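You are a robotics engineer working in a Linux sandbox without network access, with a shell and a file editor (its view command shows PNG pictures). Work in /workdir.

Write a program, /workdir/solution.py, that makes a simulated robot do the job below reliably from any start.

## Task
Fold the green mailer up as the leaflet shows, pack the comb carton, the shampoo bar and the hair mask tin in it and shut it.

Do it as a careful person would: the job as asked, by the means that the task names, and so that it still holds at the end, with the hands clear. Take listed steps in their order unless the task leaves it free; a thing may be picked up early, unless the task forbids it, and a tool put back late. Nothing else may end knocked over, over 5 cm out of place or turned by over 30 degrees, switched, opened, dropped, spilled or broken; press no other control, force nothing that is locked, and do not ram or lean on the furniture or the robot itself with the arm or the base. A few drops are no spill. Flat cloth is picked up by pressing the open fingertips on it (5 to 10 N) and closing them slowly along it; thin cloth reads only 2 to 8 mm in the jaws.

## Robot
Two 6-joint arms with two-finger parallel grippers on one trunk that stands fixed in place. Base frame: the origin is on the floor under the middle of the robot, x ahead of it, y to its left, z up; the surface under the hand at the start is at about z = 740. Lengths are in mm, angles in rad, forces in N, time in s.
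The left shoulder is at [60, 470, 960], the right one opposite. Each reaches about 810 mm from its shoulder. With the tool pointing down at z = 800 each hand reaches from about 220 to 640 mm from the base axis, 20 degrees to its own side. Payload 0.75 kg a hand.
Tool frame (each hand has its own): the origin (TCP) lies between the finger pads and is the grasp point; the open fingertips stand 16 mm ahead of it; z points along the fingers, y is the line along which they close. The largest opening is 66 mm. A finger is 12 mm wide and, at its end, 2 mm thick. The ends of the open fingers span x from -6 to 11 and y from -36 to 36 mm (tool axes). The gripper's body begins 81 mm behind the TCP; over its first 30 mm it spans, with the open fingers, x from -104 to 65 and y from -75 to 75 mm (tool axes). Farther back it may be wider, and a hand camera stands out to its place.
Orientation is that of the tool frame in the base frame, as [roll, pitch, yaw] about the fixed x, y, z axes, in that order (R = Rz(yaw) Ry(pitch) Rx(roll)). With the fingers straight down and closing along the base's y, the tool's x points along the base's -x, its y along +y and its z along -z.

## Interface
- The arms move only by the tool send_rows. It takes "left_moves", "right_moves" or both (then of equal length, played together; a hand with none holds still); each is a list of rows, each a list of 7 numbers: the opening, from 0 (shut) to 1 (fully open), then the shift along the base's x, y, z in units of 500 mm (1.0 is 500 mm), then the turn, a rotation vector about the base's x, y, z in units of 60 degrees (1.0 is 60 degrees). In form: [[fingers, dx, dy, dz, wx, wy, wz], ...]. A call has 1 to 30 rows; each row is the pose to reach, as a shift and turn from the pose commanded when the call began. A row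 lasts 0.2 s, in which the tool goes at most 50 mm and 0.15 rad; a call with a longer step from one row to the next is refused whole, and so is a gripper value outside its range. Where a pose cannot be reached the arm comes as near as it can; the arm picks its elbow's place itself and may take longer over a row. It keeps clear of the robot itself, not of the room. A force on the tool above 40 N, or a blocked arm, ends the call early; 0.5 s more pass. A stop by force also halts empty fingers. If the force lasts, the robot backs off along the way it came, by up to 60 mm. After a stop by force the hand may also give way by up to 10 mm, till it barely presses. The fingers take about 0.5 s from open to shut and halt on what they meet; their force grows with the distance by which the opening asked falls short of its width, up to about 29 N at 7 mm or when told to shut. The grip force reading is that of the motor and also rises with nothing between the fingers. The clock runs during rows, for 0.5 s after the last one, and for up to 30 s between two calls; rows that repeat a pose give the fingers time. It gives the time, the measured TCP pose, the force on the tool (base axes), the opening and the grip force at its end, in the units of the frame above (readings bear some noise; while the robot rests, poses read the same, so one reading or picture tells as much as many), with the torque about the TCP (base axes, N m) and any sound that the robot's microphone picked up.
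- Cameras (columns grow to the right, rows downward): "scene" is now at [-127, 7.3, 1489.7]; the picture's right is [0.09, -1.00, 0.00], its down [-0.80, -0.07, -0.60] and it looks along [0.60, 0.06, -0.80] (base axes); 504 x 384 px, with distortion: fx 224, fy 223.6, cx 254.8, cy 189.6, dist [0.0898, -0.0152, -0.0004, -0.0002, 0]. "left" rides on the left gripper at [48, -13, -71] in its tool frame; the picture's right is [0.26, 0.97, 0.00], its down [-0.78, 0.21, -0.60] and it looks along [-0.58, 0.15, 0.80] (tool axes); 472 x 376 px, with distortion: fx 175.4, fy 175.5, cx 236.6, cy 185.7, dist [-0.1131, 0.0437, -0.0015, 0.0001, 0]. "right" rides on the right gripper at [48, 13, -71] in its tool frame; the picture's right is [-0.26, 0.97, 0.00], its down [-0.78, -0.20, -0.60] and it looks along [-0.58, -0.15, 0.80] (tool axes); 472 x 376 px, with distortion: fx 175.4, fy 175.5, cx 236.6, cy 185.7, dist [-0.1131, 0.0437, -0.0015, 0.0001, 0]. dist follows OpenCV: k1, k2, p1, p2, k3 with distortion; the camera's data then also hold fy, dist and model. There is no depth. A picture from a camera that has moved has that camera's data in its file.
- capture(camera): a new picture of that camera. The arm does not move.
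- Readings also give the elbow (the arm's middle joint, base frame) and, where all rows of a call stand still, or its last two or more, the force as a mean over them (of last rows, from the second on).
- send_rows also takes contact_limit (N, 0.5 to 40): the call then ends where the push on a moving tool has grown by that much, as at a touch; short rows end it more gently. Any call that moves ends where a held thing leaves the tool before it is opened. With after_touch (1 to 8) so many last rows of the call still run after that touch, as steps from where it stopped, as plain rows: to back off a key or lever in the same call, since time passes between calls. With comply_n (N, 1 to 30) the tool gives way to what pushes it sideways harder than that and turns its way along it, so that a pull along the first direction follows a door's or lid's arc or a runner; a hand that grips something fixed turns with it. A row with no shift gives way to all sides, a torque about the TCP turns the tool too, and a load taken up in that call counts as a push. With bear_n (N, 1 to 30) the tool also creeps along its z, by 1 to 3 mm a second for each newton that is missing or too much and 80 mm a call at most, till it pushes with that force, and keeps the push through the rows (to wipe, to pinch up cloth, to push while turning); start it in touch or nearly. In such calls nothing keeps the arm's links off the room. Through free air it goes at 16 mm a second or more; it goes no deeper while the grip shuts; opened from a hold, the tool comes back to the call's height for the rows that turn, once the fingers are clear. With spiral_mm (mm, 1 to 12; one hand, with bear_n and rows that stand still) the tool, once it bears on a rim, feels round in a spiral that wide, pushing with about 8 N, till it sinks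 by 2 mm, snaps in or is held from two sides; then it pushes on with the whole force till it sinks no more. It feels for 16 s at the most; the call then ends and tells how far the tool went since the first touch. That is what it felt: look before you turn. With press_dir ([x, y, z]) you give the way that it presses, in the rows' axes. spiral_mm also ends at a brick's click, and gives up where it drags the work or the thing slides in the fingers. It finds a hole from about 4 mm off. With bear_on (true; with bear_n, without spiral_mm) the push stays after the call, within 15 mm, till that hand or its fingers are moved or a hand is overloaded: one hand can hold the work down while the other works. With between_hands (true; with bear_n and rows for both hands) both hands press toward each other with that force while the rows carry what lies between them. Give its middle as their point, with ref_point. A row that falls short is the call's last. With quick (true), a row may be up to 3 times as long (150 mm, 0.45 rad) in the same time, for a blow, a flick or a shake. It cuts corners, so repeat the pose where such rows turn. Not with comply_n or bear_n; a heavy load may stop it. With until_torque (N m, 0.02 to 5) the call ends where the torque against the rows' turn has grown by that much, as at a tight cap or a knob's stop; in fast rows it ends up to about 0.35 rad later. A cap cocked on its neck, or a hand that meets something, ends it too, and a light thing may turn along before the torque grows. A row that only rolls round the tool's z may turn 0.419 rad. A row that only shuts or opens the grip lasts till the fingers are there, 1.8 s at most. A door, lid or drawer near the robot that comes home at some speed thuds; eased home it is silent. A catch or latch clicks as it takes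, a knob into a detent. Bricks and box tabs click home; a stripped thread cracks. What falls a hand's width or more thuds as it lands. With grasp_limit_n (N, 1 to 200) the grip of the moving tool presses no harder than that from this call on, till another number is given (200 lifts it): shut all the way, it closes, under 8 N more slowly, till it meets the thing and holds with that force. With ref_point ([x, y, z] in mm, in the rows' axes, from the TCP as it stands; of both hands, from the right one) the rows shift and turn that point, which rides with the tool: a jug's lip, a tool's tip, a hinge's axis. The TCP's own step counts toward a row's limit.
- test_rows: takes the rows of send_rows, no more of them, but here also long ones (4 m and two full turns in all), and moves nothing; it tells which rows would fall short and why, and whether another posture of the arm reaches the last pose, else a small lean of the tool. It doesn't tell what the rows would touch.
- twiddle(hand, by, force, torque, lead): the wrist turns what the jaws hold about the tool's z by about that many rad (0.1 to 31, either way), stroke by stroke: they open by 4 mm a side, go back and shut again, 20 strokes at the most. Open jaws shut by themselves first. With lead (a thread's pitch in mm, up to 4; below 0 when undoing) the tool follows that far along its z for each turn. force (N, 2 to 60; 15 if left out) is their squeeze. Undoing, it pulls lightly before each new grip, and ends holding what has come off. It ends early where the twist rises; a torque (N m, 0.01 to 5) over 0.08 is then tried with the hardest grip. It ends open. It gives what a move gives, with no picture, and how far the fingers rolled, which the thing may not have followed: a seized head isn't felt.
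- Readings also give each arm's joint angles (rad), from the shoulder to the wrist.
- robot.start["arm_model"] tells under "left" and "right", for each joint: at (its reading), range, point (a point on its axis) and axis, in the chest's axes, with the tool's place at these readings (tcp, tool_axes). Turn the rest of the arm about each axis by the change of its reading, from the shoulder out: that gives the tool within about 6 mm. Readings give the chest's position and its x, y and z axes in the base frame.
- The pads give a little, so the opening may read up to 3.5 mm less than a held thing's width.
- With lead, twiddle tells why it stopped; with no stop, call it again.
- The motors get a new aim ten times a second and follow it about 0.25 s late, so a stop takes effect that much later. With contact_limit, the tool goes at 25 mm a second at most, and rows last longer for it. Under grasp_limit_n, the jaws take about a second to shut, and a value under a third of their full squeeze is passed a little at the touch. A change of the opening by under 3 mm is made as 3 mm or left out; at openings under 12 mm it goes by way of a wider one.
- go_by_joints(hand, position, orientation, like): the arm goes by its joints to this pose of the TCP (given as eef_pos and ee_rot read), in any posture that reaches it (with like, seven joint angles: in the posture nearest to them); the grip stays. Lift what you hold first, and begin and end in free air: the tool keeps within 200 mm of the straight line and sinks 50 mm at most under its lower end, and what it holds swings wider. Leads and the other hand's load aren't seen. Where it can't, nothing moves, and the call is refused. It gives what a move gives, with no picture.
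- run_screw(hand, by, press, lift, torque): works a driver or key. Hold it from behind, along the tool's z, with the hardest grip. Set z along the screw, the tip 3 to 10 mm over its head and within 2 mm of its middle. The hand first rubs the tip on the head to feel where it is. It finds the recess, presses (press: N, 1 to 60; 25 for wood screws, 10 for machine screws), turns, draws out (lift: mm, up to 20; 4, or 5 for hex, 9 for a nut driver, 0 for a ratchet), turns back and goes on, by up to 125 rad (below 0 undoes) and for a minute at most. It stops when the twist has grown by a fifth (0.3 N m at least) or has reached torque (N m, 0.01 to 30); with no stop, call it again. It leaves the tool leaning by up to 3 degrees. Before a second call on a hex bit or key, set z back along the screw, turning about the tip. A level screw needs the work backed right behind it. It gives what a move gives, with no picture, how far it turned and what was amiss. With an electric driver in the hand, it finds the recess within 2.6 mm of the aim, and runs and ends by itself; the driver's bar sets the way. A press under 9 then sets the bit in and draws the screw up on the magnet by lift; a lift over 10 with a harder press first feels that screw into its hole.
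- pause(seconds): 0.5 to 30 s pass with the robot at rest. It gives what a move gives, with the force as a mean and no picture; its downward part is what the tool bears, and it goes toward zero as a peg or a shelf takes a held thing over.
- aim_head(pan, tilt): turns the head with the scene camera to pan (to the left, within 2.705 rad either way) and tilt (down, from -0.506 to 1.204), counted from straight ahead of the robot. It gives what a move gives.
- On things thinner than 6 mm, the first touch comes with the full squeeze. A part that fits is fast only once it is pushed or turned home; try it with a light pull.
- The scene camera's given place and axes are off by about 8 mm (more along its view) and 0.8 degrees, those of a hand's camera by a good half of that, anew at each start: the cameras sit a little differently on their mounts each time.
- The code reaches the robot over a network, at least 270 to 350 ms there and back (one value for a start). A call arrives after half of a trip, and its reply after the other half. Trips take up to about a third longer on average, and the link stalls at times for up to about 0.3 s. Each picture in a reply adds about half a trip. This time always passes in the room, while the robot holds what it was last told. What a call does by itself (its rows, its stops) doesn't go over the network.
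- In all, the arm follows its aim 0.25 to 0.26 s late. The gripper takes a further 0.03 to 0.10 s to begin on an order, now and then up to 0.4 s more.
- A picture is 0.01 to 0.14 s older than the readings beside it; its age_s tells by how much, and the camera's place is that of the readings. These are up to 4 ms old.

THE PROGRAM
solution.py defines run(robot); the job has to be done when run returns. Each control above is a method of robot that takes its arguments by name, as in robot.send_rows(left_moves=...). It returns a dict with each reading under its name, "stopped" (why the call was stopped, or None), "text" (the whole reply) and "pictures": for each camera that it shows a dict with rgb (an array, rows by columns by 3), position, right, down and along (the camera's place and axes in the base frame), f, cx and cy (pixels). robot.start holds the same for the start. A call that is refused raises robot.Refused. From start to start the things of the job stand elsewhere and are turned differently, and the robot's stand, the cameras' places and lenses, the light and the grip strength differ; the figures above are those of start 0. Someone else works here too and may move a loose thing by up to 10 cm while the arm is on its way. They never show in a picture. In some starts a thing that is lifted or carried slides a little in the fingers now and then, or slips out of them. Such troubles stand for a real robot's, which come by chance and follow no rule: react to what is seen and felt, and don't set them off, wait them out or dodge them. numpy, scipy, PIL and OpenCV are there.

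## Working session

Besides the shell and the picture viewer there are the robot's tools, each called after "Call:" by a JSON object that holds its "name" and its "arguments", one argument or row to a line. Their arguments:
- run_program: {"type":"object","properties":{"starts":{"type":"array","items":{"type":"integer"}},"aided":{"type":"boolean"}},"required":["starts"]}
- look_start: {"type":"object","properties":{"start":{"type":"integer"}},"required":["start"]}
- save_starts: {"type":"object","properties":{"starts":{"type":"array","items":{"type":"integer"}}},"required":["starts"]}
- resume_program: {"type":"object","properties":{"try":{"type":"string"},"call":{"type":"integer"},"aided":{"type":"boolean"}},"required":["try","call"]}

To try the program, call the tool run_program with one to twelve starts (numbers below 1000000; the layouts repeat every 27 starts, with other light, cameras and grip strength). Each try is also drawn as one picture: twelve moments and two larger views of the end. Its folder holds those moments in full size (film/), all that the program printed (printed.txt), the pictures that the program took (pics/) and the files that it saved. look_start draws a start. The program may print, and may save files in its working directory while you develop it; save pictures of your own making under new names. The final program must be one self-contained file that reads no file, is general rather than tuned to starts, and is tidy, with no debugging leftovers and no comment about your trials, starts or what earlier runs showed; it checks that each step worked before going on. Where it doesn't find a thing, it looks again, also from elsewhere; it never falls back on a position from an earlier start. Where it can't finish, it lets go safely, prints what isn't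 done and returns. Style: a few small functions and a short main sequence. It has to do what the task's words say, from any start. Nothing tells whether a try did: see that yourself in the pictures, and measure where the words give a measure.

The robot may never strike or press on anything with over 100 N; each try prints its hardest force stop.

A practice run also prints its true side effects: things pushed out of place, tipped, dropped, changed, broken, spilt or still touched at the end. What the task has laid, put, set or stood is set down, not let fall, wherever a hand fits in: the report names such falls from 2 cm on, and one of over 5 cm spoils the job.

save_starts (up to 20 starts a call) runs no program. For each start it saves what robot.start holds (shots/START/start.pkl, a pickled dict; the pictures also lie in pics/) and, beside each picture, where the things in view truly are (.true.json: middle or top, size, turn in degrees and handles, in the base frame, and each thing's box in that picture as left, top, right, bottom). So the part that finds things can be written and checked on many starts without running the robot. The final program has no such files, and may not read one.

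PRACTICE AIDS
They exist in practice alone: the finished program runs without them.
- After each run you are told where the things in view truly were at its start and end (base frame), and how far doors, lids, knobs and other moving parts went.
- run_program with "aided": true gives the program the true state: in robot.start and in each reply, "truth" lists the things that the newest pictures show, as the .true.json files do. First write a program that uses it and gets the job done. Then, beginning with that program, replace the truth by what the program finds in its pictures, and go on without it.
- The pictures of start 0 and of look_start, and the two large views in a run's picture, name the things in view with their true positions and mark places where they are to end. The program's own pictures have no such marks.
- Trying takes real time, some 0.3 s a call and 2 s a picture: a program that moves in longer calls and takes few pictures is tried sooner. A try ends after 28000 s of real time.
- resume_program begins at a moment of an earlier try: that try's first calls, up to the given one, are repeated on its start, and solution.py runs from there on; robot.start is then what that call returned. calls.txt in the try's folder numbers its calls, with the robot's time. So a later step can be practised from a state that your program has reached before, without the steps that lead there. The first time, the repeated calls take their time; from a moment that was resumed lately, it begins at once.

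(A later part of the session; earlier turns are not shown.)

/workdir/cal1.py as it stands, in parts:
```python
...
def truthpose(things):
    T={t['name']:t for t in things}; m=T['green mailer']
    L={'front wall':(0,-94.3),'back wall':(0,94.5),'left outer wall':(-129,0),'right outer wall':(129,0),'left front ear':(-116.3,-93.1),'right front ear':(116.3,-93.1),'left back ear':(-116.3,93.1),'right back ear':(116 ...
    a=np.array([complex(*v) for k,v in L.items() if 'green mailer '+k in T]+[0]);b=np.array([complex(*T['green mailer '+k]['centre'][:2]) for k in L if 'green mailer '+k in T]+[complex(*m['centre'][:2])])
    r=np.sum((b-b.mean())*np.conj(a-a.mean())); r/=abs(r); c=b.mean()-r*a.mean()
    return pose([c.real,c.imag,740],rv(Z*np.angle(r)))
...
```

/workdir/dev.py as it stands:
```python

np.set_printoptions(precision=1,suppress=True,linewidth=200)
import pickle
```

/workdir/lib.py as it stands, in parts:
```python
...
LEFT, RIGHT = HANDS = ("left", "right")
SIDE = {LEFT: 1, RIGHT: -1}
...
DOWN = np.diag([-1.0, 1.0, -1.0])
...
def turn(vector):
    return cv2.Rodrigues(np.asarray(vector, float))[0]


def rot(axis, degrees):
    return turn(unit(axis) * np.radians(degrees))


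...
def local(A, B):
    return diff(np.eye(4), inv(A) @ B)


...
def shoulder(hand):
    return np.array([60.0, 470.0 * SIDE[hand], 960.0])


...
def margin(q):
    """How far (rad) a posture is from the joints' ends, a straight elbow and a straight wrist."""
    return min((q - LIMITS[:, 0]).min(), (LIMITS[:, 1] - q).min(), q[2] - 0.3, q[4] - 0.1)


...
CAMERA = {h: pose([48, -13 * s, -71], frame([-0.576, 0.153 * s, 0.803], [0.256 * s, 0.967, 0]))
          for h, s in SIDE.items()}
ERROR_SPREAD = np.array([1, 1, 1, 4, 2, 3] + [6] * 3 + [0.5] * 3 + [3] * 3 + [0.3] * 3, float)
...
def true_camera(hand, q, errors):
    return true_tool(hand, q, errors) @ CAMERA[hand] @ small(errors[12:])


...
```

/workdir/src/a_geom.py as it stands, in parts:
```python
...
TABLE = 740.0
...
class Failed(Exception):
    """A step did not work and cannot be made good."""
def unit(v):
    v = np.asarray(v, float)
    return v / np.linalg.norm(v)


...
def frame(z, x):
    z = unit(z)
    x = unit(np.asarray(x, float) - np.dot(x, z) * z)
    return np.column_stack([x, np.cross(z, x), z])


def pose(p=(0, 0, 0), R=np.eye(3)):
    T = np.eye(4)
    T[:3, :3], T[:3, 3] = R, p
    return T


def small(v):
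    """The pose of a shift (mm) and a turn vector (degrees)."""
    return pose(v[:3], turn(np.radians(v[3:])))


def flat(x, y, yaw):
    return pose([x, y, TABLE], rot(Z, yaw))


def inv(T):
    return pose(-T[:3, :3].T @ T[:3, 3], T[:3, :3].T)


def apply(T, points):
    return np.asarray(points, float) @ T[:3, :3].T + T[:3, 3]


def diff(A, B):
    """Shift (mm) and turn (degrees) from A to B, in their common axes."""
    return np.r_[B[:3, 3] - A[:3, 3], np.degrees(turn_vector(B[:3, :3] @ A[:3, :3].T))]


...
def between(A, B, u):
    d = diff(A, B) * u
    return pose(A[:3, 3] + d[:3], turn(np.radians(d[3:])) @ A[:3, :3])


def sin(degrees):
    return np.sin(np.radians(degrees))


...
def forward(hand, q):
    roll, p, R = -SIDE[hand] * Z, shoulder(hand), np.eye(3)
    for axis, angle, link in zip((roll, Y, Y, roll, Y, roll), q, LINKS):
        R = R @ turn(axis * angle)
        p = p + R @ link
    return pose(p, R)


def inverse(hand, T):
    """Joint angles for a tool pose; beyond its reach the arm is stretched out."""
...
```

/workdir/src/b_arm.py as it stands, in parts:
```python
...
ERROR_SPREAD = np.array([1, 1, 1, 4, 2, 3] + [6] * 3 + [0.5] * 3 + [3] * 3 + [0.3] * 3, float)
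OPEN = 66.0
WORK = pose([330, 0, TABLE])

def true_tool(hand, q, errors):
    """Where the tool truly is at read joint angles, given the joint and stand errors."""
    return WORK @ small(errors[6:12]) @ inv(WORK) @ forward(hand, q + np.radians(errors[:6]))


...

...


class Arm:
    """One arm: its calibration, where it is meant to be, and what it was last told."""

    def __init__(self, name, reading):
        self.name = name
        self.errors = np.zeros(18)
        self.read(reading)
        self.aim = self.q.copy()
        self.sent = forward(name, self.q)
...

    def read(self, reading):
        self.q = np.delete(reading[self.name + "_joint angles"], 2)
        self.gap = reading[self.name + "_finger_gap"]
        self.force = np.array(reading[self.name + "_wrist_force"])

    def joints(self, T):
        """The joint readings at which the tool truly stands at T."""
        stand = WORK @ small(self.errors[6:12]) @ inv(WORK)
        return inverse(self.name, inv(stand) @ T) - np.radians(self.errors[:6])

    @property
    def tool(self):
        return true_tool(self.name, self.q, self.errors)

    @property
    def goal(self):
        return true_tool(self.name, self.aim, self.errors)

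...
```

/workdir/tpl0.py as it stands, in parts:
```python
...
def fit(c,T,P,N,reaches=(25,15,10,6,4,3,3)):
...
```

```bash
cd /workdir; python3 - <<'E'
from solution import *
L=pickle.load(open('runs/008_start9/log.pkl','rb'))
for i,e in enumerate([e for e in L if e[0]=='left'][:12]): print(i,forward('left',e[2][-1])[:3,3],diff(forward('left',e[2][-1]),forward('left',e[4])),np.degrees(e[4]))
s=pickle.load(open('shots/9/start.pkl','rb')); print(s['right_eef_pos'])
E
python3 - <<'E'
s=open('/workdir/src/b_arm.py').read()
s=s[:s.index('class Arm')].replace("FRICTION = np.radians([0.15, 1.1, 0.45, 0.2, 0.35, 0.15])\n","")+'''def sag_and_friction(q):
    """By how much (rad) each joint hangs behind its command, and how wide its dead band is."""
    elbow = 306 * np.sin(q[1] + 0.196)
    load = 0.0078 * elbow + 0.0123 * (elbow + 300 * np.sin(q[1] + q[2]))
    return (np.radians([0, 0.19 * load, 0.27, 0, 0, 0]),
            np.radians([0.15, 0.35 + 0.11 * load, 0.42, 0.15, 0.22, 0.22]))


class Arm:
    """One arm: its calibration, where it is meant to be, and what it was last told."""

    def __init__(self, name, reading):
        self.name = name
        self.errors = np.zeros(18)
        self.read(reading)
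        self.aim = self.q.copy()
        self.sent = forward(name, self.q)
        self.trim = np.zeros(6)
        self.opening = OPEN

    def read(self, reading):
        self.q = np.delete(reading[self.name + "_joint angles"], 2)
        self.gap = reading[self.name + "_finger_gap"]
        self.force = np.array(reading[self.name + "_wrist_force"])

    def joints(self, T):
        """The joint readings at which the tool truly stands at T."""
        stand = WORK @ small(self.errors[6:12]) @ inv(WORK)
        return inverse(self.name, inv(stand) @ T) - np.radians(self.errors[:6])

    @property
    def tool(self):
        return true_tool(self.name, self.q, self.errors)

    @property
    def goal(self):
        return true_tool(self.name, self.aim, self.errors)

    def commands(self, start, track):
        """Poses to command for a track of joint angles: each joint is led by its sag and friction."""
        at, lead, poses = start, np.zeros(6), []
        for q in track:
            moving = abs(q - at) > 0.0012
            lead, at = np.where(moving, np.sign(q - at), lead), np.where(moving, q, at)
            sag, friction = sag_and_friction(q)
            poses.append(forward(self.name, q - sag + self.trim + lead * friction))
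        return poses


class Rig:
    """Both arms. Moves are queued as true tool poses and sent together."""

    def __init__(self, robot):
        self.robot = robot
        self.arms = {h: Arm(h, robot.start) for h in HANDS}
        self.queue, self.origin = [], None
        self.heard = ""

    def __getitem__(self, hand):
        return self.arms[hand]

    def take(self, reply):
        self.reply = reply
        for arm in self.arms.values():
            arm.read(reply)

    def home(self, hand, T):
        """Goes to a pose by the joints, which also tells exactly what is commanded."""
        self.run()
        arm = self[hand]
        self.take(self.robot.go_by_joints(hand=hand, position=T[:3, 3].tolist(),
                                          orientation=Rotation.from_matrix(T[:3, :3]).as_euler("xyz").tolist()))
        arm.sent, arm.aim = T, arm.q.copy()

    def go(self, paths, speed=120, opening=None, rest=0):
        """Queues a move. A path is a pose, reached straight, or a function of 0..1 that gives poses."""
        if not self.queue:
            self.origin = {h: self[h].aim.copy() for h in HANDS}
        tracks, cost = {}, np.zeros(24)
        for hand, path in paths.items():
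            if not callable(path):
                path = lambda u, A=self[hand].goal, B=path: between(A, B, u)
            poses = [self[hand].goal] + [path(u) for u in np.arange(1, 25) / 24]
            track = np.array([self[hand].aim] + [self[hand].joints(T) for T in poses[1:]])
            if min(map(margin, track[1:])) < 0.02 or abs(np.diff(track, axis=0)).max() > 1:
                raise Failed(f"the {hand} hand cannot reach {poses[-1][:3, 3].round()}")
            steps = np.array([diff(A, B) for A, B in zip(poses, poses[1:])])
            cost = np.max([cost, np.linalg.norm(steps[:, :3], axis=1) / (0.2 * speed),
                           np.linalg.norm(steps[:, 3:], axis=1) / min(5.0, 0.08 * speed),
                           abs(np.diff(track, axis=0)).max(1) / 0.2], axis=0)
            tracks[hand] = track
        for hand, width in (opening or {}).items():
            self[hand].opening = width
        time = np.r_[0, np.cumsum(cost + 1e-6)]
        for t in np.linspace(0, time[-1], int(time[-1]) + 2)[1:].tolist() + [time[-1]] * rest:
            for hand, track in tracks.items():
                self[hand].aim = np.array([np.interp(t, time, joint) for joint in track.T])
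            self.queue.append({h: (self[h].aim, self[h].opening) for h in HANDS})

    def run(self, **options):
        """Sends what is queued."""
        queue, self.queue = self.queue, []
        if not queue:
            return
        poses = {h: self[h].commands(self.origin[h], [row[h][0] for row in queue]) for h in HANDS}
        for i in range(0, len(queue), 30):
            moves = {}
            for hand, arm in self.arms.items():
                rows = [np.r_[row[hand][1] / OPEN, diff(arm.sent, T) / [500, 500, 500, 60, 60, 60]]
                        for row, T in zip(queue[i:i + 30], poses[hand][i:i + 30])]
                moves[hand + "_moves"] = np.array(rows).tolist()
                arm.sent = poses[hand][i + len(rows) - 1]
            self.take(self.robot.send_rows(**moves, **options))
            if self.reply["stopped"]:
                raise Failed(self.reply["stopped"])

    def look(self, camera):
        self.run()
        return self.robot.capture(camera=camera)["pictures"][camera]
'''
s=s.replace("WORK = pose(","OPEN = 66.0\nWORK = pose(")
open('/workdir/src/b_arm.py','w').write(s)
E
cat > src/c_see.py <<'E'


# ------------------------------------------------------------------ vision
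# The mailer's own frame: origin under the middle of its floor, x to its right, y to its lid.

CARD = 3.0
HALF_OUTLINE = [
    [(10, -130), (90, -130)], [(92, -128), (118, -126.5), (143, -111), (143, -62.5)],
    [(145, -60.5), (164, -60.5)], [(172, -55), (241, -55), (241, -46)], [(241, -17), (241, 17)],
    [(241, 46), (241, 55), (172, 55)], [(164, 60.5), (145, 60.5)],
    [(143, 62.5), (143, 111), (118, 126.5), (98, 128)],
    [(96, 136), (108, 142), (125, 157), (143, 180), (143, 215), (83, 237)],
    [(76, 247), (76, 290), (73.6, 299), (67, 305.6), (58, 308), (0, 308)]]


def outline_points(step=3.0):
    """Points on the flat blank's rim, and the rim's outward normals there."""
    points, normals = [], []
    for line in HALF_OUTLINE:
        for a, b in zip(np.array(line[:-1], float), np.array(line[1:], float)):
            n, d = max(int(np.linalg.norm(b - a) / step), 1), unit(b - a)
            for x, y in a + (np.arange(n)[:, None] + 0.5) / n * (b - a):
                points += [[x, y, CARD], [-x, y, CARD]]
                normals += [[d[1], -d[0], 0], [-d[1], -d[0], 0]]
    return np.array(points), np.array(normals)


RIM, RIM_OUT = outline_points()


def camera_pose(picture):
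    return pose(picture["position"], frame(picture["along"], picture["right"]))


def project(picture, camera, points):
    """Pixels of points, for a camera whose pose is given in the points' frame."""
    p = apply(inv(camera), points)
    depth = np.maximum(p[..., 2], 1e-3)
    x, y = np.clip(p[..., 0] / depth, -9, 9), np.clip(p[..., 1] / depth, -9, 9)
    k1, k2, p1, p2, _ = picture.get("dist", np.zeros(5))
    r = x * x + y * y
    k = 1 + k1 * np.minimum(r, 4) + k2 * np.minimum(r, 4) ** 2
    u = x * k + 2 * p1 * x * y + p2 * (r + 2 * x * x)
    v = y * k + p1 * (r + 2 * y * y) + 2 * p2 * x * y
    return np.stack([u * picture["f"] + picture["cx"], v * picture.get("fy", picture["f"]) + picture["cy"]], -1)


def sample(image, pixels, outside=0.0):
    return map_coordinates(image, [pixels[..., 1], pixels[..., 0]], order=1, cval=outside)


def greenness(picture):
    """Above 0.1 on the mailer, under -0.06 on the wood, near 0 on the robot."""
    rgb = cv2.GaussianBlur(picture["rgb"].astype(np.float32), (0, 0), 0.6)
    return (rgb[..., 1] - rgb[..., 0]) / (rgb[..., 1] + rgb[..., 0] + 25)


def rim_score(picture, cameras, inset):
    """For each camera pose (mailer's frame), how much of the rim has green inside and wood outside."""
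    signed = cv2.GaussianBlur(np.clip((greenness(picture) - 0.02) * 10, -1, 1), (0, 0), 1.5)
    pairs = RIM[::3] + np.array([-inset, inset])[:, None, None] * RIM_OUT[::3]
    values = sample(signed, np.array([project(picture, C, pairs) for C in cameras]))
    return (np.maximum(values[:, 0], 0) * np.maximum(-values[:, 1], 0)).sum(1)


def grid(*axes):
    return np.stack(np.meshgrid(*axes), -1).reshape(-1, len(axes))


def find_rim(picture, camera, green, reach):
    """The rim points that show near their projections: (points, pixels, normals in the picture)."""
    pixels = project(picture, camera, RIM)
    along = project(picture, camera, RIM + np.cross(RIM_OUT, Z)) - pixels
    normals = along[:, ::-1] * [1, -1] / (np.linalg.norm(along, axis=1, keepdims=True) + 1e-9)
    normals *= np.sign(np.sum(normals * (project(picture, camera, RIM + RIM_OUT) - pixels), 1, keepdims=True))
    s = np.arange(-reach - 2, reach + 2.01, 0.5)
    g = sample(green, pixels[:, None] + s[:, None] * normals[:, None], np.nan)
    drop = np.nan_to_num(np.where((g[:, :-8] > 0.1) & (g[:, 8:] < -0.05), g[:, 3:-5] - g[:, 5:-3], 0))
    weight = drop * (abs(np.arange(drop.shape[1]) - drop.argmax(1)[:, None]) <= 2)
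    found = drop.max(1) > 0.03
    shift = (weight * s[4:-4]).sum(1)[found] / weight.sum(1)[found]
    return RIM[found], pixels[found] + shift[:, None] * normals[found], normals[found]


def fit_blank(picture, camera, reaches=(10, 7, 5, 3, 3)):
    """The camera's pose in the flat blank's frame, a whitening matrix of its error, and the points that fit."""
    green = greenness(picture)
    for reach in reaches:
        points, pixels, normals = find_rim(picture, camera, green, reach)
        off = lambda C: np.sum((project(picture, C, points) - pixels) * normals, 1)
        for _ in range(3):
            r = off(camera)
            J = np.column_stack([(off(camera @ small(e)) - r) / 0.01 for e in np.eye(6) * 0.01])
            w = 1 / (1 + (5 * r / reach) ** 2)
            H = J.T @ (J * w[:, None]) + np.eye(6) * 0.01
            camera = camera @ small(-np.linalg.solve(H, J.T @ (w * r)))
    spread = np.linalg.inv(H) * 1.2 + np.diag([0.5, 0.5, 0.5, 0.1, 0.1, 0.1]) ** 2
    return camera, np.linalg.cholesky(np.linalg.inv(spread)).T, int((abs(r) < 0.8).sum())


def blank_from_scene(picture):
    """The flat blank's pose in the base frame, or None."""
    camera = camera_pose(picture)
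    cells = np.c_[grid(np.arange(100, 640, 8.0), np.arange(-600, 400, 8.0)), np.zeros(68 * 125) + TABLE]
    green = cells[sample(greenness(picture), project(picture, camera, cells)) > 0.1]
    if len(green) < 300:
        return None
    best = np.r_[np.median(green[:, :2], axis=0) - [40, 0], -90]
    for shift, angle, count, inset in ((75, 60, 13, 14), (14, 10, 7, 8), (4, 3, 7, 5)):
        steps = np.linspace(-1, 1, count)
        tried = best + grid(steps * shift, steps * shift, steps * angle)
        score = rim_score(picture, [inv(flat(*t)) @ camera for t in tried], inset)
        best = tried[score.argmax()]
    return best if score.max() > 30 else None


def blank_from_hand(picture, camera, doubt):
    """Fits the blank from a camera pose (blank's frame) whose axes may be off by doubt degrees."""
    for span, count, inset in ((doubt, int(doubt) + 2, 9), (1.5, 4, 6)):
        steps = np.linspace(-span, span, count)
        tried = [camera @ small(np.r_[0, 0, 0, t]) for t in grid(steps, steps, steps)]
        camera = tried[rim_score(picture, tried, inset).argmax()]
    return fit_blank(picture, camera)
E
cat > build.sh <<'E'
#!/bin/bash
# build.sh exp.py : library + dev tools + experiment
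cat src/a_geom.py src/b_arm.py src/c_see.py src/d_cal.py dev.py "$@" > solution.py
cat src/a_geom.py src/b_arm.py src/c_see.py src/d_cal.py dev.py > lib.py
E
chmod +x build.sh; touch src/d_cal.py; ./build.sh /dev/null; python3 - <<'E'
from lib import *
import json,time
from cal1 import truthpose
for i in range(27):
    s=pickle.load(open(f'shots/{i}/start.pkl','rb')); B=truthpose(json.load(open(f'shots/{i}/pics/000_scene.true.json'))['things'])
    t=time.time(); b=blank_from_scene(s['pictures']['scene']); t1=time.time()-t
    p=s['pictures']['right']; C0=inv(flat(*b))@camera_pose(p); C,W,n=blank_from_hand(p,C0,9)
    print(i,diff(B,flat(*b))[[0,1,5]],round(t1,1),n,diff(camera_pose(p),B@C),round(time.time()-t-t1,1))
E
```

```text
0 [432.9   9.  825.3] [ -3.7   4.9 -16.8   1.6   1.1   0.1] [ 54.9  56.5  47.4 -12.   73.2 132.3]
1 [430.7  54.5 844.9] [ -2.8   4.2 -18.    1.5   0.9  -0.2] [ 54.2  38.9  80.  -23.   47.9  94. ]
2 [436.2  42.2 851.9] [ -3.1   4.7 -16.5   1.4   1.3   0.1] [ 53.8  40.   75.8 -19.6  49.9  89.3]
3 [351.9  59.5 823.7] [ -1.4   5.5 -14.8   1.5   0.8   0.3] [ 64.6  57.3  52.4 -26.4  95.   94.5]
4 [374.7  55.6 861.5] [ -3.8   3.1 -17.8   1.7   1.1   0. ] [ 60.4  45.8  63.1 -19.9  80.7  91.6]
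5 [381.7  54.9 859.1] [ -2.9   2.3 -14.5   1.3   1.1  -0.4] [ 59.   46.2  61.6 -18.   80.4  83.2]
6 [396.6 213.5 941.4] [ -1.5   1.3 -10.5   1.1   1.1  -0.1] [ 55.9  23.6  93.9 -42.9  81.8  37. ]
7 [404.4 158.9 920.3] [ -3.    1.8 -12.4   1.3   1.3  -0.2] [ 51.5  38.4  66.7 -22.1  96.   37.6]
8 [394.  162.5 920.5] [ -2.3   1.5 -13.6   1.3   1.3  -0.1] [ 51.7  32.3  76.1 -20.7  87.2  33.3]
9 [360.7 -30.4 878.5] [11.3 82.4  0.9 -2.5 -0.5 22.9] [ 63.5  47.2  55.9 -27.6  89.8   9.6]
10 [350.8  48.  875.2] [12.3 78.8  4.2  2.7  5.4 22.6] [47.9 36.3 72.   1.5 86.9 35.2]
11 [354.3  66.7 876.2] [13.  77.8  5.3  2.1  3.1 22.8] [46.5 36.3 72.2  0.3 89.7 46. ]
[339.7, -98.8, 1031.5]Traceback (most recent call last):
  File "<stdin>", line 7, in <module>
TypeError: lib.flat() argument after * must be an iterable, not NoneType
```

```bash
cd /workdir; python3 - <<'E'
from lib import *
import json,time
from cal1 import truthpose
for i in range(0,27,2):
    s=pickle.load(open(f'shots/{i}/start.pkl','rb')); B=truthpose(json.load(open(f'shots/{i}/pics/000_scene.true.json'))['things'])
    p=s['pictures']['scene']; C=inv(B)@camera_pose(p); g=greenness(p)
    print(i,rim_score(p,[C],14),rim_score(p,[C],5),sample(g,project(p,C,np.array([[0,0,0],[0,200,0],[200,0,0],[200,150,0],[-200,100,0]])))*100,p['rgb'].dtype,len(RIM))
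E
```

```text
0 [23.7] [2.2] [ 14.6  15.9  -3.2 -13.4 -14.4] uint8 518
2 [71.7] [7.3] [ 16.8  15.8  16.  -14.4 -13.1] uint8 518
4 [83.3] [13.1] [ 18.   18.   17.5 -12.6 -11.3] uint8 518
6 [64.] [3.7] [ 18.7  18.8  19.  -10.1 -11.6] uint8 518
8 [42.7] [3.8] [ 16.8  14.2  16.3 -12.9 -12.5] uint8 518
10 [12.1] [0.5] [ 18.1  18.   17.9 -11.7 -10.3] uint8 518
12 [86.2] [15.4] [ 17.6  16.4  18.  -12.6 -11.8] uint8 518
14 [44.5] [5.1] [ 16.5  18.6  18.6 -12.5 -11.7] uint8 518
16 [36.8] [3.1] [ 17.   15.7  16.7 -12.5 -12.2] uint8 518
18 [60.1] [3.] [ 15.4  15.3  15.2 -13.9 -13.5] uint8 518
20 [37.1] [4.6] [ 17.   16.3  16.1 -12.7 -13.6] uint8 518
22 [76.3] [8.4] [ 17.3  16.7  17.  -13.5 -13.2] uint8 518
24 [44.7] [3.2] [ 17.5  16.5  -0.4 -12.6 -13.1] uint8 518
26 [69.9] [7.5] [ 17.8  16.3  17.1 -13.8 -12.3] uint8 518
```

```bash
cd /workdir; sed -i 's/((75, 60, 13, 14), (14, 10, 7, 8), (4, 3, 7, 5))/((75, 60, 13, 18), (14, 10, 7, 12), (4, 3, 7, 10))/; s/score.max() > 30/score.max() > 15/' src/c_see.py; ./build.sh /dev/null; python3 - <<'E'
from lib import *
import json,time
from cal1 import truthpose
for i in range(27):
    s=pickle.load(open(f'shots/{i}/start.pkl','rb')); B=truthpose(json.load(open(f'shots/{i}/pics/000_scene.true.json'))['things'])
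    t=time.time(); b=blank_from_scene(s['pictures']['scene']); t1=time.time()-t
    p=s['pictures']['right']; C0=inv(flat(*b))@camera_pose(p); C,W,n=blank_from_hand(p,C0,9)
    print(i,diff(B,flat(*b))[[0,1,5]],round(t1,1),n,diff(camera_pose(p),B@C),round(time.time()-t-t1,1))
E
```

```text
0 [17.3 -4.8  0.1] 0.3 370 [-1.8 -2.  12.8  4.8  3.3 -2. ] 0.1
1 [ 8.7 20.7  1.3] 0.2 311 [ 1.   7.7  2.4 -2.1 -2.5  0.3] 0.1
2 [-0.6 -9.6  0.2] 0.2 303 [ 7.9  2.6 -0.5 -2.2  1.5 -0.6] 0.1
3 [ 2.2 15.9 -0.4] 0.2 315 [-5.8 -1.1 10.3  0.9  1.2 -0.5] 0.1
4 [ 1.2 -5.1  0.8] 0.2 312 [ 6.2 -3.1  6.1  2.5  2.7 -1.2] 0.1
5 [-7.4  0.8 -1.1] 0.2 358 [ 6.9 -5.5 -5.2 -0.3  0.3  0.2] 0.1
6 [ 6.9 -5.8  0.2] 0.2 340 [-4.1  8.1  3.8  1.9 -0.6 -2.5] 0.1
7 [ 2.1 12.5  0.4] 0.2 213 [-4.6 -0.7  0.6 -2.6 -1.5  1.5] 0.1
8 [-11.1 -10.1  -0.2] 0.2 349 [ 1.   0.6  6.7 -0.1  0.6 -1.7] 0.1
9 [-4.9 13.2 -0.7] 0.2 402 [ 8.7 -5.5  6.1  1.9  4.9  1.8] 0.1
10 [-24.2  -5.9  -0.4] 0.2 344 [ 2.5  6.7  9.4 -3.1 -2.9 -1.3] 0.1
11 [4.8 3.4 1. ] 0.2 384 [3.4 6.  0.4 0.9 0.  0.8] 0.1
12 [-3.2 -2.4  0.5] 0.2 336 [ 0.5 -5.8 -4.5 -0.3 -3.6  3. ] 0.1
13 [ 6.1 -5.2 -0.5] 0.2 222 [ 6.4  9.9 -2.5  0.9  0.7 -2.9] 0.1
14 [12.3 -5.4 -1. ] 0.2 385 [-0.8  5.6  0.4  1.  -0.6 -3.1] 0.1
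15 [-13.3   8.    0.5] 0.2 264 [ 3.2  6.7 -3.6 -4.3 -0.9  0.9] 0.1
16 [-14.8  -1.5   1.1] 0.2 308 [-5.   0.6  0.4 -0.8 -0.3 -0.4] 0.1
17 [1.3 3.7 0.8] 0.2 312 [ 1.  -6.2  3.5  1.7  2.6  1.8] 0.1
18 [ 9.3 -2.9 -0.3] 0.2 336 [-2.8 10.1 -2.2  1.9  0.5  0.5] 0.1
19 [-17.8  -1.5  -1.6] 0.2 320 [-0.8  1.4  4.1  1.9  0.1  3.7] 0.1
20 [ 7.5 16.8  0.1] 0.2 387 [-10.7   9.4  12.5   0.6   1.4   1.1] 0.1
21 [ -4.5 -14.5   0.5] 0.2 354 [-2.1  6.7  8.3 -1.5 -1.4  0.1] 0.1
22 [-0.8 -6.8  0.7] 0.2 320 [-3.6  8.1 -4.8 -0.7 -1.4 -0.1] 0.1
23 [6.4 5.7 0.2] 0.2 334 [ 3.5 -5.   6.   2.1  3.2 -1. ] 0.1
24 [ 1.2 13.9 -0.8] 0.2 225 [-7.7  6.6 -0.6 -2.  -2.1  5. ] 0.1
25 [-7.1 -9.  -0.7] 0.2 372 [ 1.5 -0.8  6.  -1.7 -0.1 -0.6] 0.1
26 [-8.9 -1.6  0.4] 0.2 316 [-6.5  2.6 18.3  1.2 -1.2 -3.1] 0.1
```

```bash
cd /workdir; python3 - <<'E'
from lib import *
np.set_printoptions(precision=2)
for h in HANDS:
  M=[];F=[]
  for i in range(27):
    s=pickle.load(open(f'shots/{i}/start.pkl','rb')); T=pose(s[h+'_eef_pos'],Rotation.from_euler('xyz',s[h+'_ee_rot']).as_matrix())
    p=s['pictures'][h]; M.append(local(T@CAMERA[h],camera_pose(p))); F.append([p['f'],p['cx'],p['cy'],p['dist'][0],*p['rgb'].shape[:2]])
  print(np.mean(M,0),np.std(M,0),np.min(F,0),np.max(F,0))
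E
cat > src/d_cal.py <<'E'


# ------------------------------------------------------------- calibration

# Views of the blank: point looked at (mailer's frame), distance, lean outwards, lean aside, roll.
VIEWS = [(0, 40, 300, 5, 0, 0), (0, 0, 210, 25, 30, 30), (0, 60, 200, 25, 25, 100), (0, 100, 230, 25, -5, 150),
         (0, 40, 190, 30, -30, 70), (0, 20, 200, 10, -25, -30), (0, 60, 220, 35, 0, -110)]
HULL = np.array([[0, y, 16] for y in (-36, 36)] + [[-104, y, z] for y in (-25, 25) for z in (-81, -140)]
                + [[x, y, z] for x in (-35, 35) for y in (-75, 75) for z in (-81, -125)] + [[65, 0, -70]])


def leaning(hand, point, out, aside=0, roll=0):
    """Tool axes that lean away from the shoulder by out degrees, as seen from there towards point."""
    x, y = (point - shoulder(hand))[:2]
    return turn(Z * np.arctan2(y, x)) @ rot(Y, -out) @ rot(X, aside) @ DOWN @ rot(Z, roll)


def parked(hand):
    point = np.array([340.0, 340.0 * SIDE[hand], 980.0])
    return pose(point, leaning(hand, point, 10))


def view_pose(arm, target, distance, out, aside, roll, floor=TABLE + 50):
    """A pose from which the hand's camera has target in the half of its picture that the fingers leave free."""
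    for more in range(0, 60, 5):
        R = leaning(arm.name, target, out + more, aside, roll)
        camera = pose(R=R) @ CAMERA[arm.name]
        T = pose(target - apply(camera, distance * unit([0, -0.4, 1])), R)
        hull = apply(T, HULL)
        T[2, 3] += max(0, floor - hull[:, 2].min(), 880 - hull[hull[:, 0] < 215, 2].min(initial=880))
        if margin(arm.joints(T)) > 0.12 and hull[:, 0].max() < 630:
            return T
    return None


def by_joints(arm, T):
    """A path to T that is straight in the joints."""
    a, b, errors = arm.aim.copy(), arm.joints(T), arm.errors.copy()
    return lambda u: true_tool(arm.name, a + u * (b - a), errors)


def joints_of(hand, picture):
    return inverse(hand, camera_pose(picture) @ inv(CAMERA[hand]))


class Survey:
    """Finds the arms' errors and the flat blank's poses from the hand cameras' views of the blank."""

    def __init__(self, rig, blank):
        self.rig, self.guess = rig, np.array(blank)
        self.blanks, self.views = [np.array(blank)], []

    @property
    def blank(self):
        return flat(*self.blanks[-1])

    def add(self, hand, picture):
        q = joints_of(hand, picture)
        known = sum(view[0] == hand for view in self.views)
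        camera = inv(self.blank) @ true_camera(hand, q, self.rig[hand].errors)
        camera, weights, count = blank_from_hand(picture, camera, (9, 7, 5, 3)[min(known, 3)])
        if count < 130:
            return False
        self.views.append((hand, q, camera, weights, len(self.blanks) - 1))
        self.solve()
        return True

    def solve(self):
        def residuals(x):
            errors, blanks = dict(zip(HANDS, x[:36].reshape(2, 18) * ERROR_SPREAD)), x[36:].reshape(-1, 3)
            return np.concatenate(
                [x[:36], (blanks[0] - self.guess) / [12, 12, 1], (blanks - self.blanks).ravel() / 100]
                + [W @ local(flat(*blanks[i]) @ C, true_camera(h, q, errors[h])) for h, q, C, W, i in self.views])

        start = np.concatenate([self.rig[h].errors / ERROR_SPREAD for h in HANDS] + self.blanks)
        self.fit = least_squares(residuals, start, loss="soft_l1", f_scale=2.5, max_nfev=5, x_scale="jac")
        for hand, errors in zip(HANDS, self.fit.x[:36].reshape(2, 18)):
            self.rig[hand].errors = errors * ERROR_SPREAD
        self.blanks = list(self.fit.x[36:].reshape(-1, 3))

    def look_round(self, hand, views):
        arm, good = self.rig[hand], 0
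        for x, y, distance, out, aside, roll in views:
            s = SIDE[hand]
            T = view_pose(arm, apply(self.blank, [x, y, 0]), distance, out, aside * s, roll * s)
            if T is not None:
                self.rig.go({hand: by_joints(arm, T)}, speed=200, rest=1)
                good += self.add(hand, self.rig.look(hand))
        return good


def calibrate(rig):
    for hand in HANDS:
        rig.home(hand, parked(hand))
    blank = blank_from_scene(rig.look("scene"))
    survey = Survey(rig, blank)
    for hand in (RIGHT, LEFT):
        survey.look_round(hand, VIEWS)
        rig.go({hand: by_joints(rig[hand], parked(hand))}, speed=200)
    rig.run()
    return survey
E
cat > dev.py <<'E'


# ---- development helpers
np.set_printoptions(precision=1,suppress=True,linewidth=200)
import pickle, base64, zlib, traceback, sys
class Spy:
    """Counts calls, logs replies and truth."""
    def __init__(s,robot,n=0):
        s.r=robot; s.start=robot.start; s.Refused=robot.Refused; s.n=n; s.log=[]; s.truth={}; s.note(robot.start); s.t=robot.start.get('t',0)
    def note(s,o):
        for t in o.get('truth') or []: s.truth[t['name'].replace('green mailer ','')]=dict(t,n=s.n)
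    def __getattr__(s,name):
        f=getattr(s.r,name)
        def call(**k):
            o=f(**k); s.n+=1; s.note(o); s.t=o.get('t',s.t)
            s.log.append((s.n,name,k,o))
            if name=='send_rows':
                extra=[l for l in o['text'].split('\n') if not l.startswith(('t:','left_','right_','chest','head','left joints allow','right joints allow'))]
                if extra: print('   [%d]'%s.n,extra)
            return o
        return call
SHORT={'front wall':'F','back wall':'B','left front ear':'lfe','right front ear':'rfe','left back ear':'lbe','right back ear':'rbe','left outer wall':'LO','left wall top':'LT','left inner wall':'LI','right outer wall':'RO','right wall top':'RT','right inner wall':'RI','lid':'lid','left lid wing':'lw','right lid wing':'rw','tuck flap':'tuck'}
OUT=[]
def say(*a):
    OUT.append(' '.join(str(x) for x in a)); print(*a)
def tell(rig,label='',cams=(),B=None):
    rig.run(); r=rig.robot; n0=r.n
    for c in cams: rig.look(c)
    T=r.truth; m=T.get('green mailer')
    s='[%d %.0fs] %s '%(r.n,r.t,label)
    if m: s+='box%s %d t%d%s | '%([int(v) for v in m['centre']],m['yaw'],m['tilt'],'' if m['n']>=n0 else '?')
    s+=' '.join('%s%d'%(v,T[k]['now']) for k,v in SHORT.items() if k in T and T[k]['n']>=n0 and abs(T[k]['now'])>=1)
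    for h in HANDS:
        a=rig[h]
        if a.tool[2,3]<950: s+=' | %s %s e%s F%s g%.0f'%(h[0],np.round(apply(inv(B) if B is not None else np.eye(4),apply(a.tool,TIPDEV))).astype(int),np.round((inv(B)[:3,:3] if B is not None else np.eye(3))@diff(a.goal,a.tool)[:3]).astype(int),np.round(a.force).astype(int),a.gap)
    say(s)
TIPDEV=np.array([2.5,0,16.])
STATES={}
def keep(rig,**k):
    rig.run(); r=rig.robot; rig.robot=None; rep=rig.reply; rig.reply=None
    STATES[r.n]=pickle.dumps(dict(rig=rig,**k)); rig.robot=r; rig.reply=rep; say('KEPT at call',r.n)
class _U(pickle.Unpickler):
    def find_class(s,m,n): return globals()[n] if n in ('Rig','Arm','Survey','Mailer','Job') else super().find_class(m,n)
def dev(robot,fn):
    import io
    sys.modules.setdefault(__name__,type(sys)(__name__)).__dict__.update({k:v for k,v in globals().items() if isinstance(v,type)})
    st=globals().get('RESUME')
    spy=Spy(robot,st[0] if st else 0)
    try:
        if st:
            k=_U(io.BytesIO(zlib.decompress(base64.b64decode(st[1])))).load(); k['rig'].robot=spy; k['rig'].reply=robot.start; fn(**k)
        else: fn(Rig(spy))
    except Exception: say(traceback.format_exc()[-900:])
    pickle.dump(STATES,open('states.pkl','wb')); pickle.dump(spy.log,open('log.pkl','wb')); open('out.txt','w').write('\n'.join(OUT)+'\n')
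    print('\n'*3000)
E
cat > res.py <<'E'
# res.py RUN CALL : appends the kept state to solution.py
import sys,pickle,base64,zlib,glob
d=glob.glob('/workdir/runs/'+sys.argv[1]+'*')[0]
S=pickle.load(open(d+'/states.pkl','rb')); n=int(sys.argv[2])
open('/workdir/solution.py','a').write('\nRESUME=(%d,%r)\n'%(n,base64.b64encode(zlib.compress(S[n]))))
print(d)
E
cat > last.sh <<'E'
#!/bin/bash
p=$(ls -d /workdir/runs/* | tail -1 | sed 's/_start.*//')
for d in ${p}_*; do echo "== $d"; cat $d/out.txt; grep '^   \[' $d/printed.txt | cut -c1-250 | head -${1:-12}; done
E
chmod +x last.sh
cat > e5.py <<'E'
def main(rig):
    sv=calibrate(rig); sv.fit_fun=sv.fit.fun; J=sv.fit.jac; del sv.fit
    say(len(sv.views),sv.blanks,*[rig[h].errors for h in HANDS]); say(sv.fit_fun[42:].reshape(-1,6))
    keep(rig,sv=sv)
    B=sv.blank
    for h in HANDS:
        p=apply(B,[0,0,0]); 
        for out,aside,roll in ((25,0,0),(35,25,90),(30,-25,-60)):
            R=leaning(h,p,out,aside,roll)
            at=lambda z:pose(p+Z*z-R@TIPDEV,R)
            rig.go({h:at(60)},opening={h:0}); tell(rig,'above',B=B)
            rig.go({h:at(12)}); tell(rig,'near',B=B)
            rig.go({h:at(-2)},speed=30); tell(rig,'press',B=B)
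            rig.go({h:at(60)})
        rig.go({h:by_joints(rig[h],parked(h))},speed=200)
    rig.run()
def run(robot): dev(robot,main)
E
./build.sh e5.py; python3 - <<'E'
from lib import *
import json
from cal1 import truthpose
# offline check of the views
for i in range(0,27,3):
    s=pickle.load(open(f'shots/{i}/start.pkl','rb')); B=truthpose(json.load(open(f'shots/{i}/pics/000_scene.true.json'))['things'])
    for h in HANDS:
        a=Arm(h,s); a.aim=inverse(h,parked(h)); o=[]
        for x,y,d,out,aside,roll in VIEWS:
            T=view_pose(a,apply(B,[x,y,0]),d,out,aside*SIDE[h],roll*SIDE[h])
            if T is None: o.append(None); continue
            f=by_joints(a,T); H=np.vstack([apply(f(u),HULL) for u in np.linspace(0,1,15)]); a.aim=a.joints(T)
            o.append((int(np.degrees(np.arccos(-T[2,2]))),int(H[:,2].min()),int(H[:,0].max()),int(H[H[:,0]<200,2].min(initial=999))))
        print(i,h[0],*o)
E
```

```text
[ 0.21  0.26 -0.07 -0.04 -0.01 -0.02] [1.02 0.95 0.92 0.06 0.06 0.08] [175.4  236.6  185.7   -0.11 376.   472.  ] [175.4  236.6  185.7   -0.11 376.   472.  ]
[-0.35 -0.17  0.27 -0.05  0.04 -0.01] [0.54 0.47 0.75 0.05 0.07 0.06] [175.4  236.6  185.7   -0.11 376.   472.  ] [175.4  236.6  185.7   -0.11 376.   472.  ]
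0 l (14, 929, 482, 999) (38, 832, 389, 880) (38, 832, 321, 880) (30, 836, 450, 879) (41, 800, 493, 999) (31, 801, 501, 999) (35, 808, 501, 999)
0 r (4, 940, 433, 999) (38, 832, 405, 880) (34, 832, 333, 879) (45, 809, 363, 879) (41, 801, 454, 901) (26, 801, 499, 999) None
3 l (10, 935, 494, 999) (38, 832, 420, 879) (34, 832, 354, 879) (25, 839, 479, 928) (41, 801, 511, 999) (28, 801, 528, 999) (35, 811, 528, 999)
3 r (4, 940, 448, 999) (38, 832, 429, 880) (34, 832, 359, 880) (35, 816, 425, 927) (41, 799, 489, 999) (26, 801, 523, 999) None
6 l (10, 935, 484, 999) (38, 832, 409, 880) (34, 832, 343, 880) (25, 839, 470, 880) (41, 801, 501, 999) (28, 801, 517, 999) (35, 811, 517, 999)
6 r (4, 940, 444, 999) (38, 832, 417, 880) (34, 831, 348, 880) (25, 835, 446, 880) (41, 800, 474, 999) (26, 801, 513, 999) None
9 l (10, 935, 482, 999) (38, 832, 421, 880) (34, 832, 358, 880) (25, 838, 480, 928) (41, 801, 511, 999) (26, 801, 538, 999) (35, 813, 538, 999)
9 r (4, 940, 454, 999) (38, 832, 431, 879) (34, 832, 362, 879) (25, 835, 459, 928) (41, 800, 490, 999) (26, 801, 528, 999) None
12 l (19, 921, 487, 999) (38, 832, 410, 880) (42, 832, 355, 880) (35, 831, 476, 923) (48, 788, 511, 999) (38, 790, 517, 999) (35, 799, 517, 999)
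12 r (4, 940, 447, 999) (38, 832, 443, 879) (34, 815, 373, 869) (45, 782, 393, 875) (41, 801, 482, 999) (26, 801, 526, 999) None
15 l (10, 935, 479, 999) (38, 832, 395, 879) (34, 832, 325, 879) (25, 838, 449, 880) (41, 801, 488, 999) (28, 801, 505, 999) (35, 812, 505, 999)
15 r (4, 940, 437, 999) (38, 832, 401, 879) (34, 831, 329, 879) (25, 835, 427, 879) (41, 800, 461, 999) (26, 801, 499, 999) None
18 l (4, 940, 470, 999) (38, 879, 380, 879) (34, 843, 298, 876) (25, 837, 426, 879) (41, 801, 462, 999) (26, 801, 485, 999) (35, 813, 485, 926)
18 r (4, 940, 435, 999) (38, 880, 373, 880) (34, 843, 300, 873) (25, 835, 409, 880) (41, 800, 445, 999) (26, 801, 477, 999) None
21 l (19, 921, 486, 999) (41, 839, 412, 880) (42, 838, 360, 880) (35, 831, 480, 923) (48, 788, 513, 999) (38, 790, 518, 999) (35, 799, 518, 999)
21 r (4, 940, 450, 999) (38, 832, 446, 880) (34, 815, 377, 870) (45, 782, 402, 874) (41, 801, 488, 999) (26, 801, 527, 999) None
24 l (19, 921, 481, 999) (41, 880, 355, 880) (46, 851, 285, 877) (35, 832, 427, 873) (52, 788, 453, 999) (42, 790, 457, 999) (35, 794, 454, 999)
24 r (4, 940, 430, 999) (38, 880, 375, 880) (34, 843, 306, 873) (40, 818, 343, 879) (41, 801, 421, 880) (26, 801, 462, 999) None
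```

```bash
cd /workdir; sed -i 's/(0, 60, 220, 35, 0, -110)/(0, 60, 220, 10, 0, -110)/' src/d_cal.py; ./build.sh e5.py
```

```text
(no output)
```

Call:
{"name": "run_program", "arguments": {
  "starts": [9],
  "aided": true
}}

```text
start 9: the program ran to its end; ended at 139 s after 53 calls; force stops 0; side effects: none; picture: runs/009_start9/film.png
truly, at the start (base frame, mm): green mailer middle [345.0, -78.0, 741.0], turned -98.0 degrees; comb carton middle [568.0, 249.0, 748.0], turned 157.0 degrees; green mailer inside top [349.0, -79.0, 743.0], turned -98.0 degrees; shampoo bar middle [431.0, 246.0, 750.0], turned 174.0 degrees; hair mask tin middle [485.0, 117.0, 749.0], turned -18.0 degrees; green mailer left inner wall middle [374.0, 126.0, 741.0], turned to 0.0 degrees (shut 90.0, open 0.0); green mailer front wall middle [252.0, -65.0, 741.0], turned to 0.0 degrees (shut 90.0, open 0.0); green mailer back wall middle [439.0, -91.0, 741.0], turned to -0.0 degrees (shut 90.0, open 0.0); green mailer right outer wall middle [327.0, -206.0, 741.0], turned to -0.0 degrees (shut 90.0, open 0.0); green mailer left wall top middle [368.0, 88.0, 741.0], turned to 0.0 degrees (shut 90.0, open 0.0); green mailer right front ear middle [237.0, -180.0, 741.0], turned to -0.0 degrees (shut 90.0, open 0.0); green mailer right back ear middle [421.0, -206.0, 741.0], turned to 0.0 degrees (shut 90.0, open 0.0); green mailer right wall top middle [322.0, -244.0, 741.0], turned to 0.0 degrees (shut 90.0, open 0.0); green mailer left outer wall middle [363.0, 50.0, 741.0], turned to -0.0 degrees (shut 90.0, open 0.0); green mailer left front ear middle [269.0, 50.0, 741.0], turned to -0.0 degrees (shut 90.0, open 0.0); green mailer left back ear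 middle [453.0, 24.0, 741.0], turned to 0.0 degrees (shut 90.0, open 0.0)
truly, at the end (base frame, mm): green mailer middle [352.0, -71.0, 742.0], turned -98.0 degrees; comb carton middle [568.0, 249.0, 748.0], turned 157.0 degrees; green mailer inside top [356.0, -72.0, 743.0], turned -98.0 degrees; shampoo bar middle [431.0, 246.0, 750.0], turned 174.0 degrees; hair mask tin middle [485.0, 117.0, 749.0], turned -18.0 degrees; green mailer right inner wall middle [323.0, -275.0, 742.0], turned to 0.0 degrees (shut 90.0, open 0.0); green mailer right wall top middle [328.0, -237.0, 742.0], turned to 0.0 degrees (shut 90.0, open 0.0); green mailer right outer wall middle [334.0, -199.0, 742.0], turned to 0.0 degrees (shut 90.0, open 0.0); green mailer right back ear middle [428.0, -199.0, 742.0], turned to 0.0 degrees (shut 90.0, open 0.0); green mailer right front ear middle [243.0, -173.0, 742.0], turned to 0.0 degrees (shut 90.0, open 0.0); green mailer right lid wing middle [522.0, -205.0, 742.0], turned to 0.0 degrees (shut 90.0, open 0.0); green mailer left inner wall middle [381.0, 133.0, 742.0], turned to 0.0 degrees (shut 90.0, open 0.0); green mailer back wall middle [446.0, -84.0, 742.0], turned to -0.0 degrees (shut 90.0, open 0.0); green mailer left wall top middle [376.0, 95.0, 742.0], turned to 0.0 degrees (shut 90.0, open 0.0); green mailer front wall middle [259.0, -58.0, 742.0], turned to 0.0 degrees (shut 90.0, open 0.0); green mailer lid middle [538.0, -98.0, 742.0], turned to 0.0 degrees (shut 90.0, open 0.0)
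truly, parts that move: green mailer left inner wall turns from 90 (shut) to 0 (open) degrees: 0 at the start, 0 to 0 on the way, 0 at the end; green mailer front wall turns from 90 (shut) to 0 (open) degrees: 0 at the start, 0 to 0 on the way, 0 at the end; green mailer back wall turns from 90 (shut) to 0 (open) degrees: -0 at the start, -0 to -0 on the way, -0 at the end; green mailer right outer wall turns from 90 (shut) to 0 (open) degrees: -0 at the start, -0 to -0 on the way, 0 at the end; green mailer left wall top turns from 90 (shut) to 0 (open) degrees: 0 at the start, 0 to 0 on the way, 0 at the end; green mailer right front ear turns from 90 (shut) to 0 (open) degrees: -0 at the start, -0 to -0 on the way, 0 at the end; green mailer right back ear turns from 90 (shut) to 0 (open) degrees: 0 at the start, 0 to 0 on the way, 0 at the end; green mailer right wall top turns from 90 (shut) to 0 (open) degrees: 0 at the start, 0 to 0 on the way, 0 at the end
```

```bash
cd /workdir; ./last.sh
```

```text
== /workdir/runs/009_start9
14 [array([334. , -72.1, -97.7])] [-0.2  0.1  0.2  1.3  0.1  0.6 -9.5  8.4 -3.5 -0.2  0.2  0.9 -3.3 -4.8  2.9  0.   0.1  0.9] [-1.   0.1  0.5  4.6  1.7 -3.1  1.5  1.7  4.6  0.5 -0.3 -0.2  5.2  0.1  1.3  0.1  0.2  0.1]
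[[ -0.3  -0.8   0.2  -0.3  -0.4  -0.2]
 [  1.1  -0.3   0.7   0.1  -1.2  -0.1]
 [ -0.9   0.3   1.9  -0.1  -0.    1.1]
 [  0.7   0.   -0.7  -0.6   1.4  -1.2]
 [ -0.1  -0.    1.4   0.   -1.6  -0.2]
 [ -0.1   0.4  -2.2   0.4  -1.6   1.1]
 [ -0.7   0.4  -0.3   0.8   1.6  -1.1]
 [  2.2 -13.4  23.6   6.9 -15.2  20.9]
 [  1.7 -11.4  21.    4.9 -10.9  28. ]
 [-11.3 -15.   23.4   2.   -9.2  23.1]
 [ -9.7 -11.7  31.1  -6.4 -17.8  24. ]
 [-15.5 -19.4  24.1  -0.4 -20.4  15.8]
 [ -2.9 -15.4  25.4   6.4  -7.   29.1]
 [ -1.6 -15.3  30.6  -4.5  -9.6  30.5]]
KEPT at call 32
[33 82s] above box[345, -78, 741] -98 t0 |  | l [-3 -2 57] e[-3 -2 -3] F[-10  20   3] g0
[34 84s] near box[345, -78, 741] -98 t0 |  | l [-1 -2 11] e[ 0 -2 -1] F[ 0 -2  5] g0
[35 86s] press box[346, -79, 741] -98 t0 |  | l [ 1 -1  0] e[ 1 -1  2] F[-10  16   7] g0
[36 91s] above box[346, -79, 742] -98 t0 |  | l [-1  0 58] e[-1  0 -2] F[  6 -20  -7] g0
[37 92s] near box[346, -79, 742] -98 t0 |  | l [ 0 -1 42] e[ 0 -1 30] F[-2  4  4] g0
[38 93s] press box[346, -79, 742] -98 t0 |  | l [ 0 -1 42] e[ 0 -1 44] F[-2  4  4] g0
[40 102s] above box[346, -79, 742] -98 t0 |  | l [ -2   0 102] e[-2  0 42] F[ 15 -21  -4] g0
[41 103s] near box[346, -79, 742] -98 t0 |  | l [-1 -1 55] e[-1 -1 43] F[-6  7  4] g0
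[42 105s] press box[346, -79, 742] -98 t0 |  | l [ 0  0 43] e[ 0  0 45] F[-1  2  4] g0
[43 111s] above box[346, -79, 742] -98 t0 |  | r [ 2  0 59] e[ 2  0 -1] F[ -6 -10   4] g0
[44 112s] near box[346, -79, 742] -98 t0 |  | r [ 2  0 11] e[ 2  0 -1] F[1 4 6] g0
[45 114s] press box[350, -75, 741] -98 t0 |  | r [-3  3  5] e[-3  2  7] F[ -7 -11  16] g0
[46 119s] above box[349, -75, 742] -98 t0 |  | r [ 1  0 59] e[ 1  0 -1] F[2 2 4] g0
[47 121s] near box[349, -75, 742] -98 t0 |  | r [ 1  2 11] e[1 2 0] F[-7 -8  7] g0
[48 122s] press box[352, -72, 741] -98 t0 |  | r [-3  4  5] e[-3  4  7] F[ -9 -10  16] g0
[50 131s] above box[351, -73, 742] -98 t0 |  | r [ 2 -1 57] e[ 2 -1 -3] F[1 4 3] g0
[51 132s] near box[351, -73, 742] -98 t0 |  | r [ 0  0 13] e[0 0 1] F[ -4 -10   6] g0
[52 134s] press box[353, -71, 741] -98 t0 |  | r [-3  2  4] e[-3  1  6] F[ -5 -11  12] g0
   [37] ["left hand out of reach, approached as far as the arm can: row 2 (row 2: the arm would meet the robot's body; short by 13.0 mm and 0.0 rad)"]
   [38] ["left hand out of reach, approached as far as the arm can: row 1 (row 1: the arm would meet the robot's body; short by 5.0 mm and 0.0 rad)"]
```

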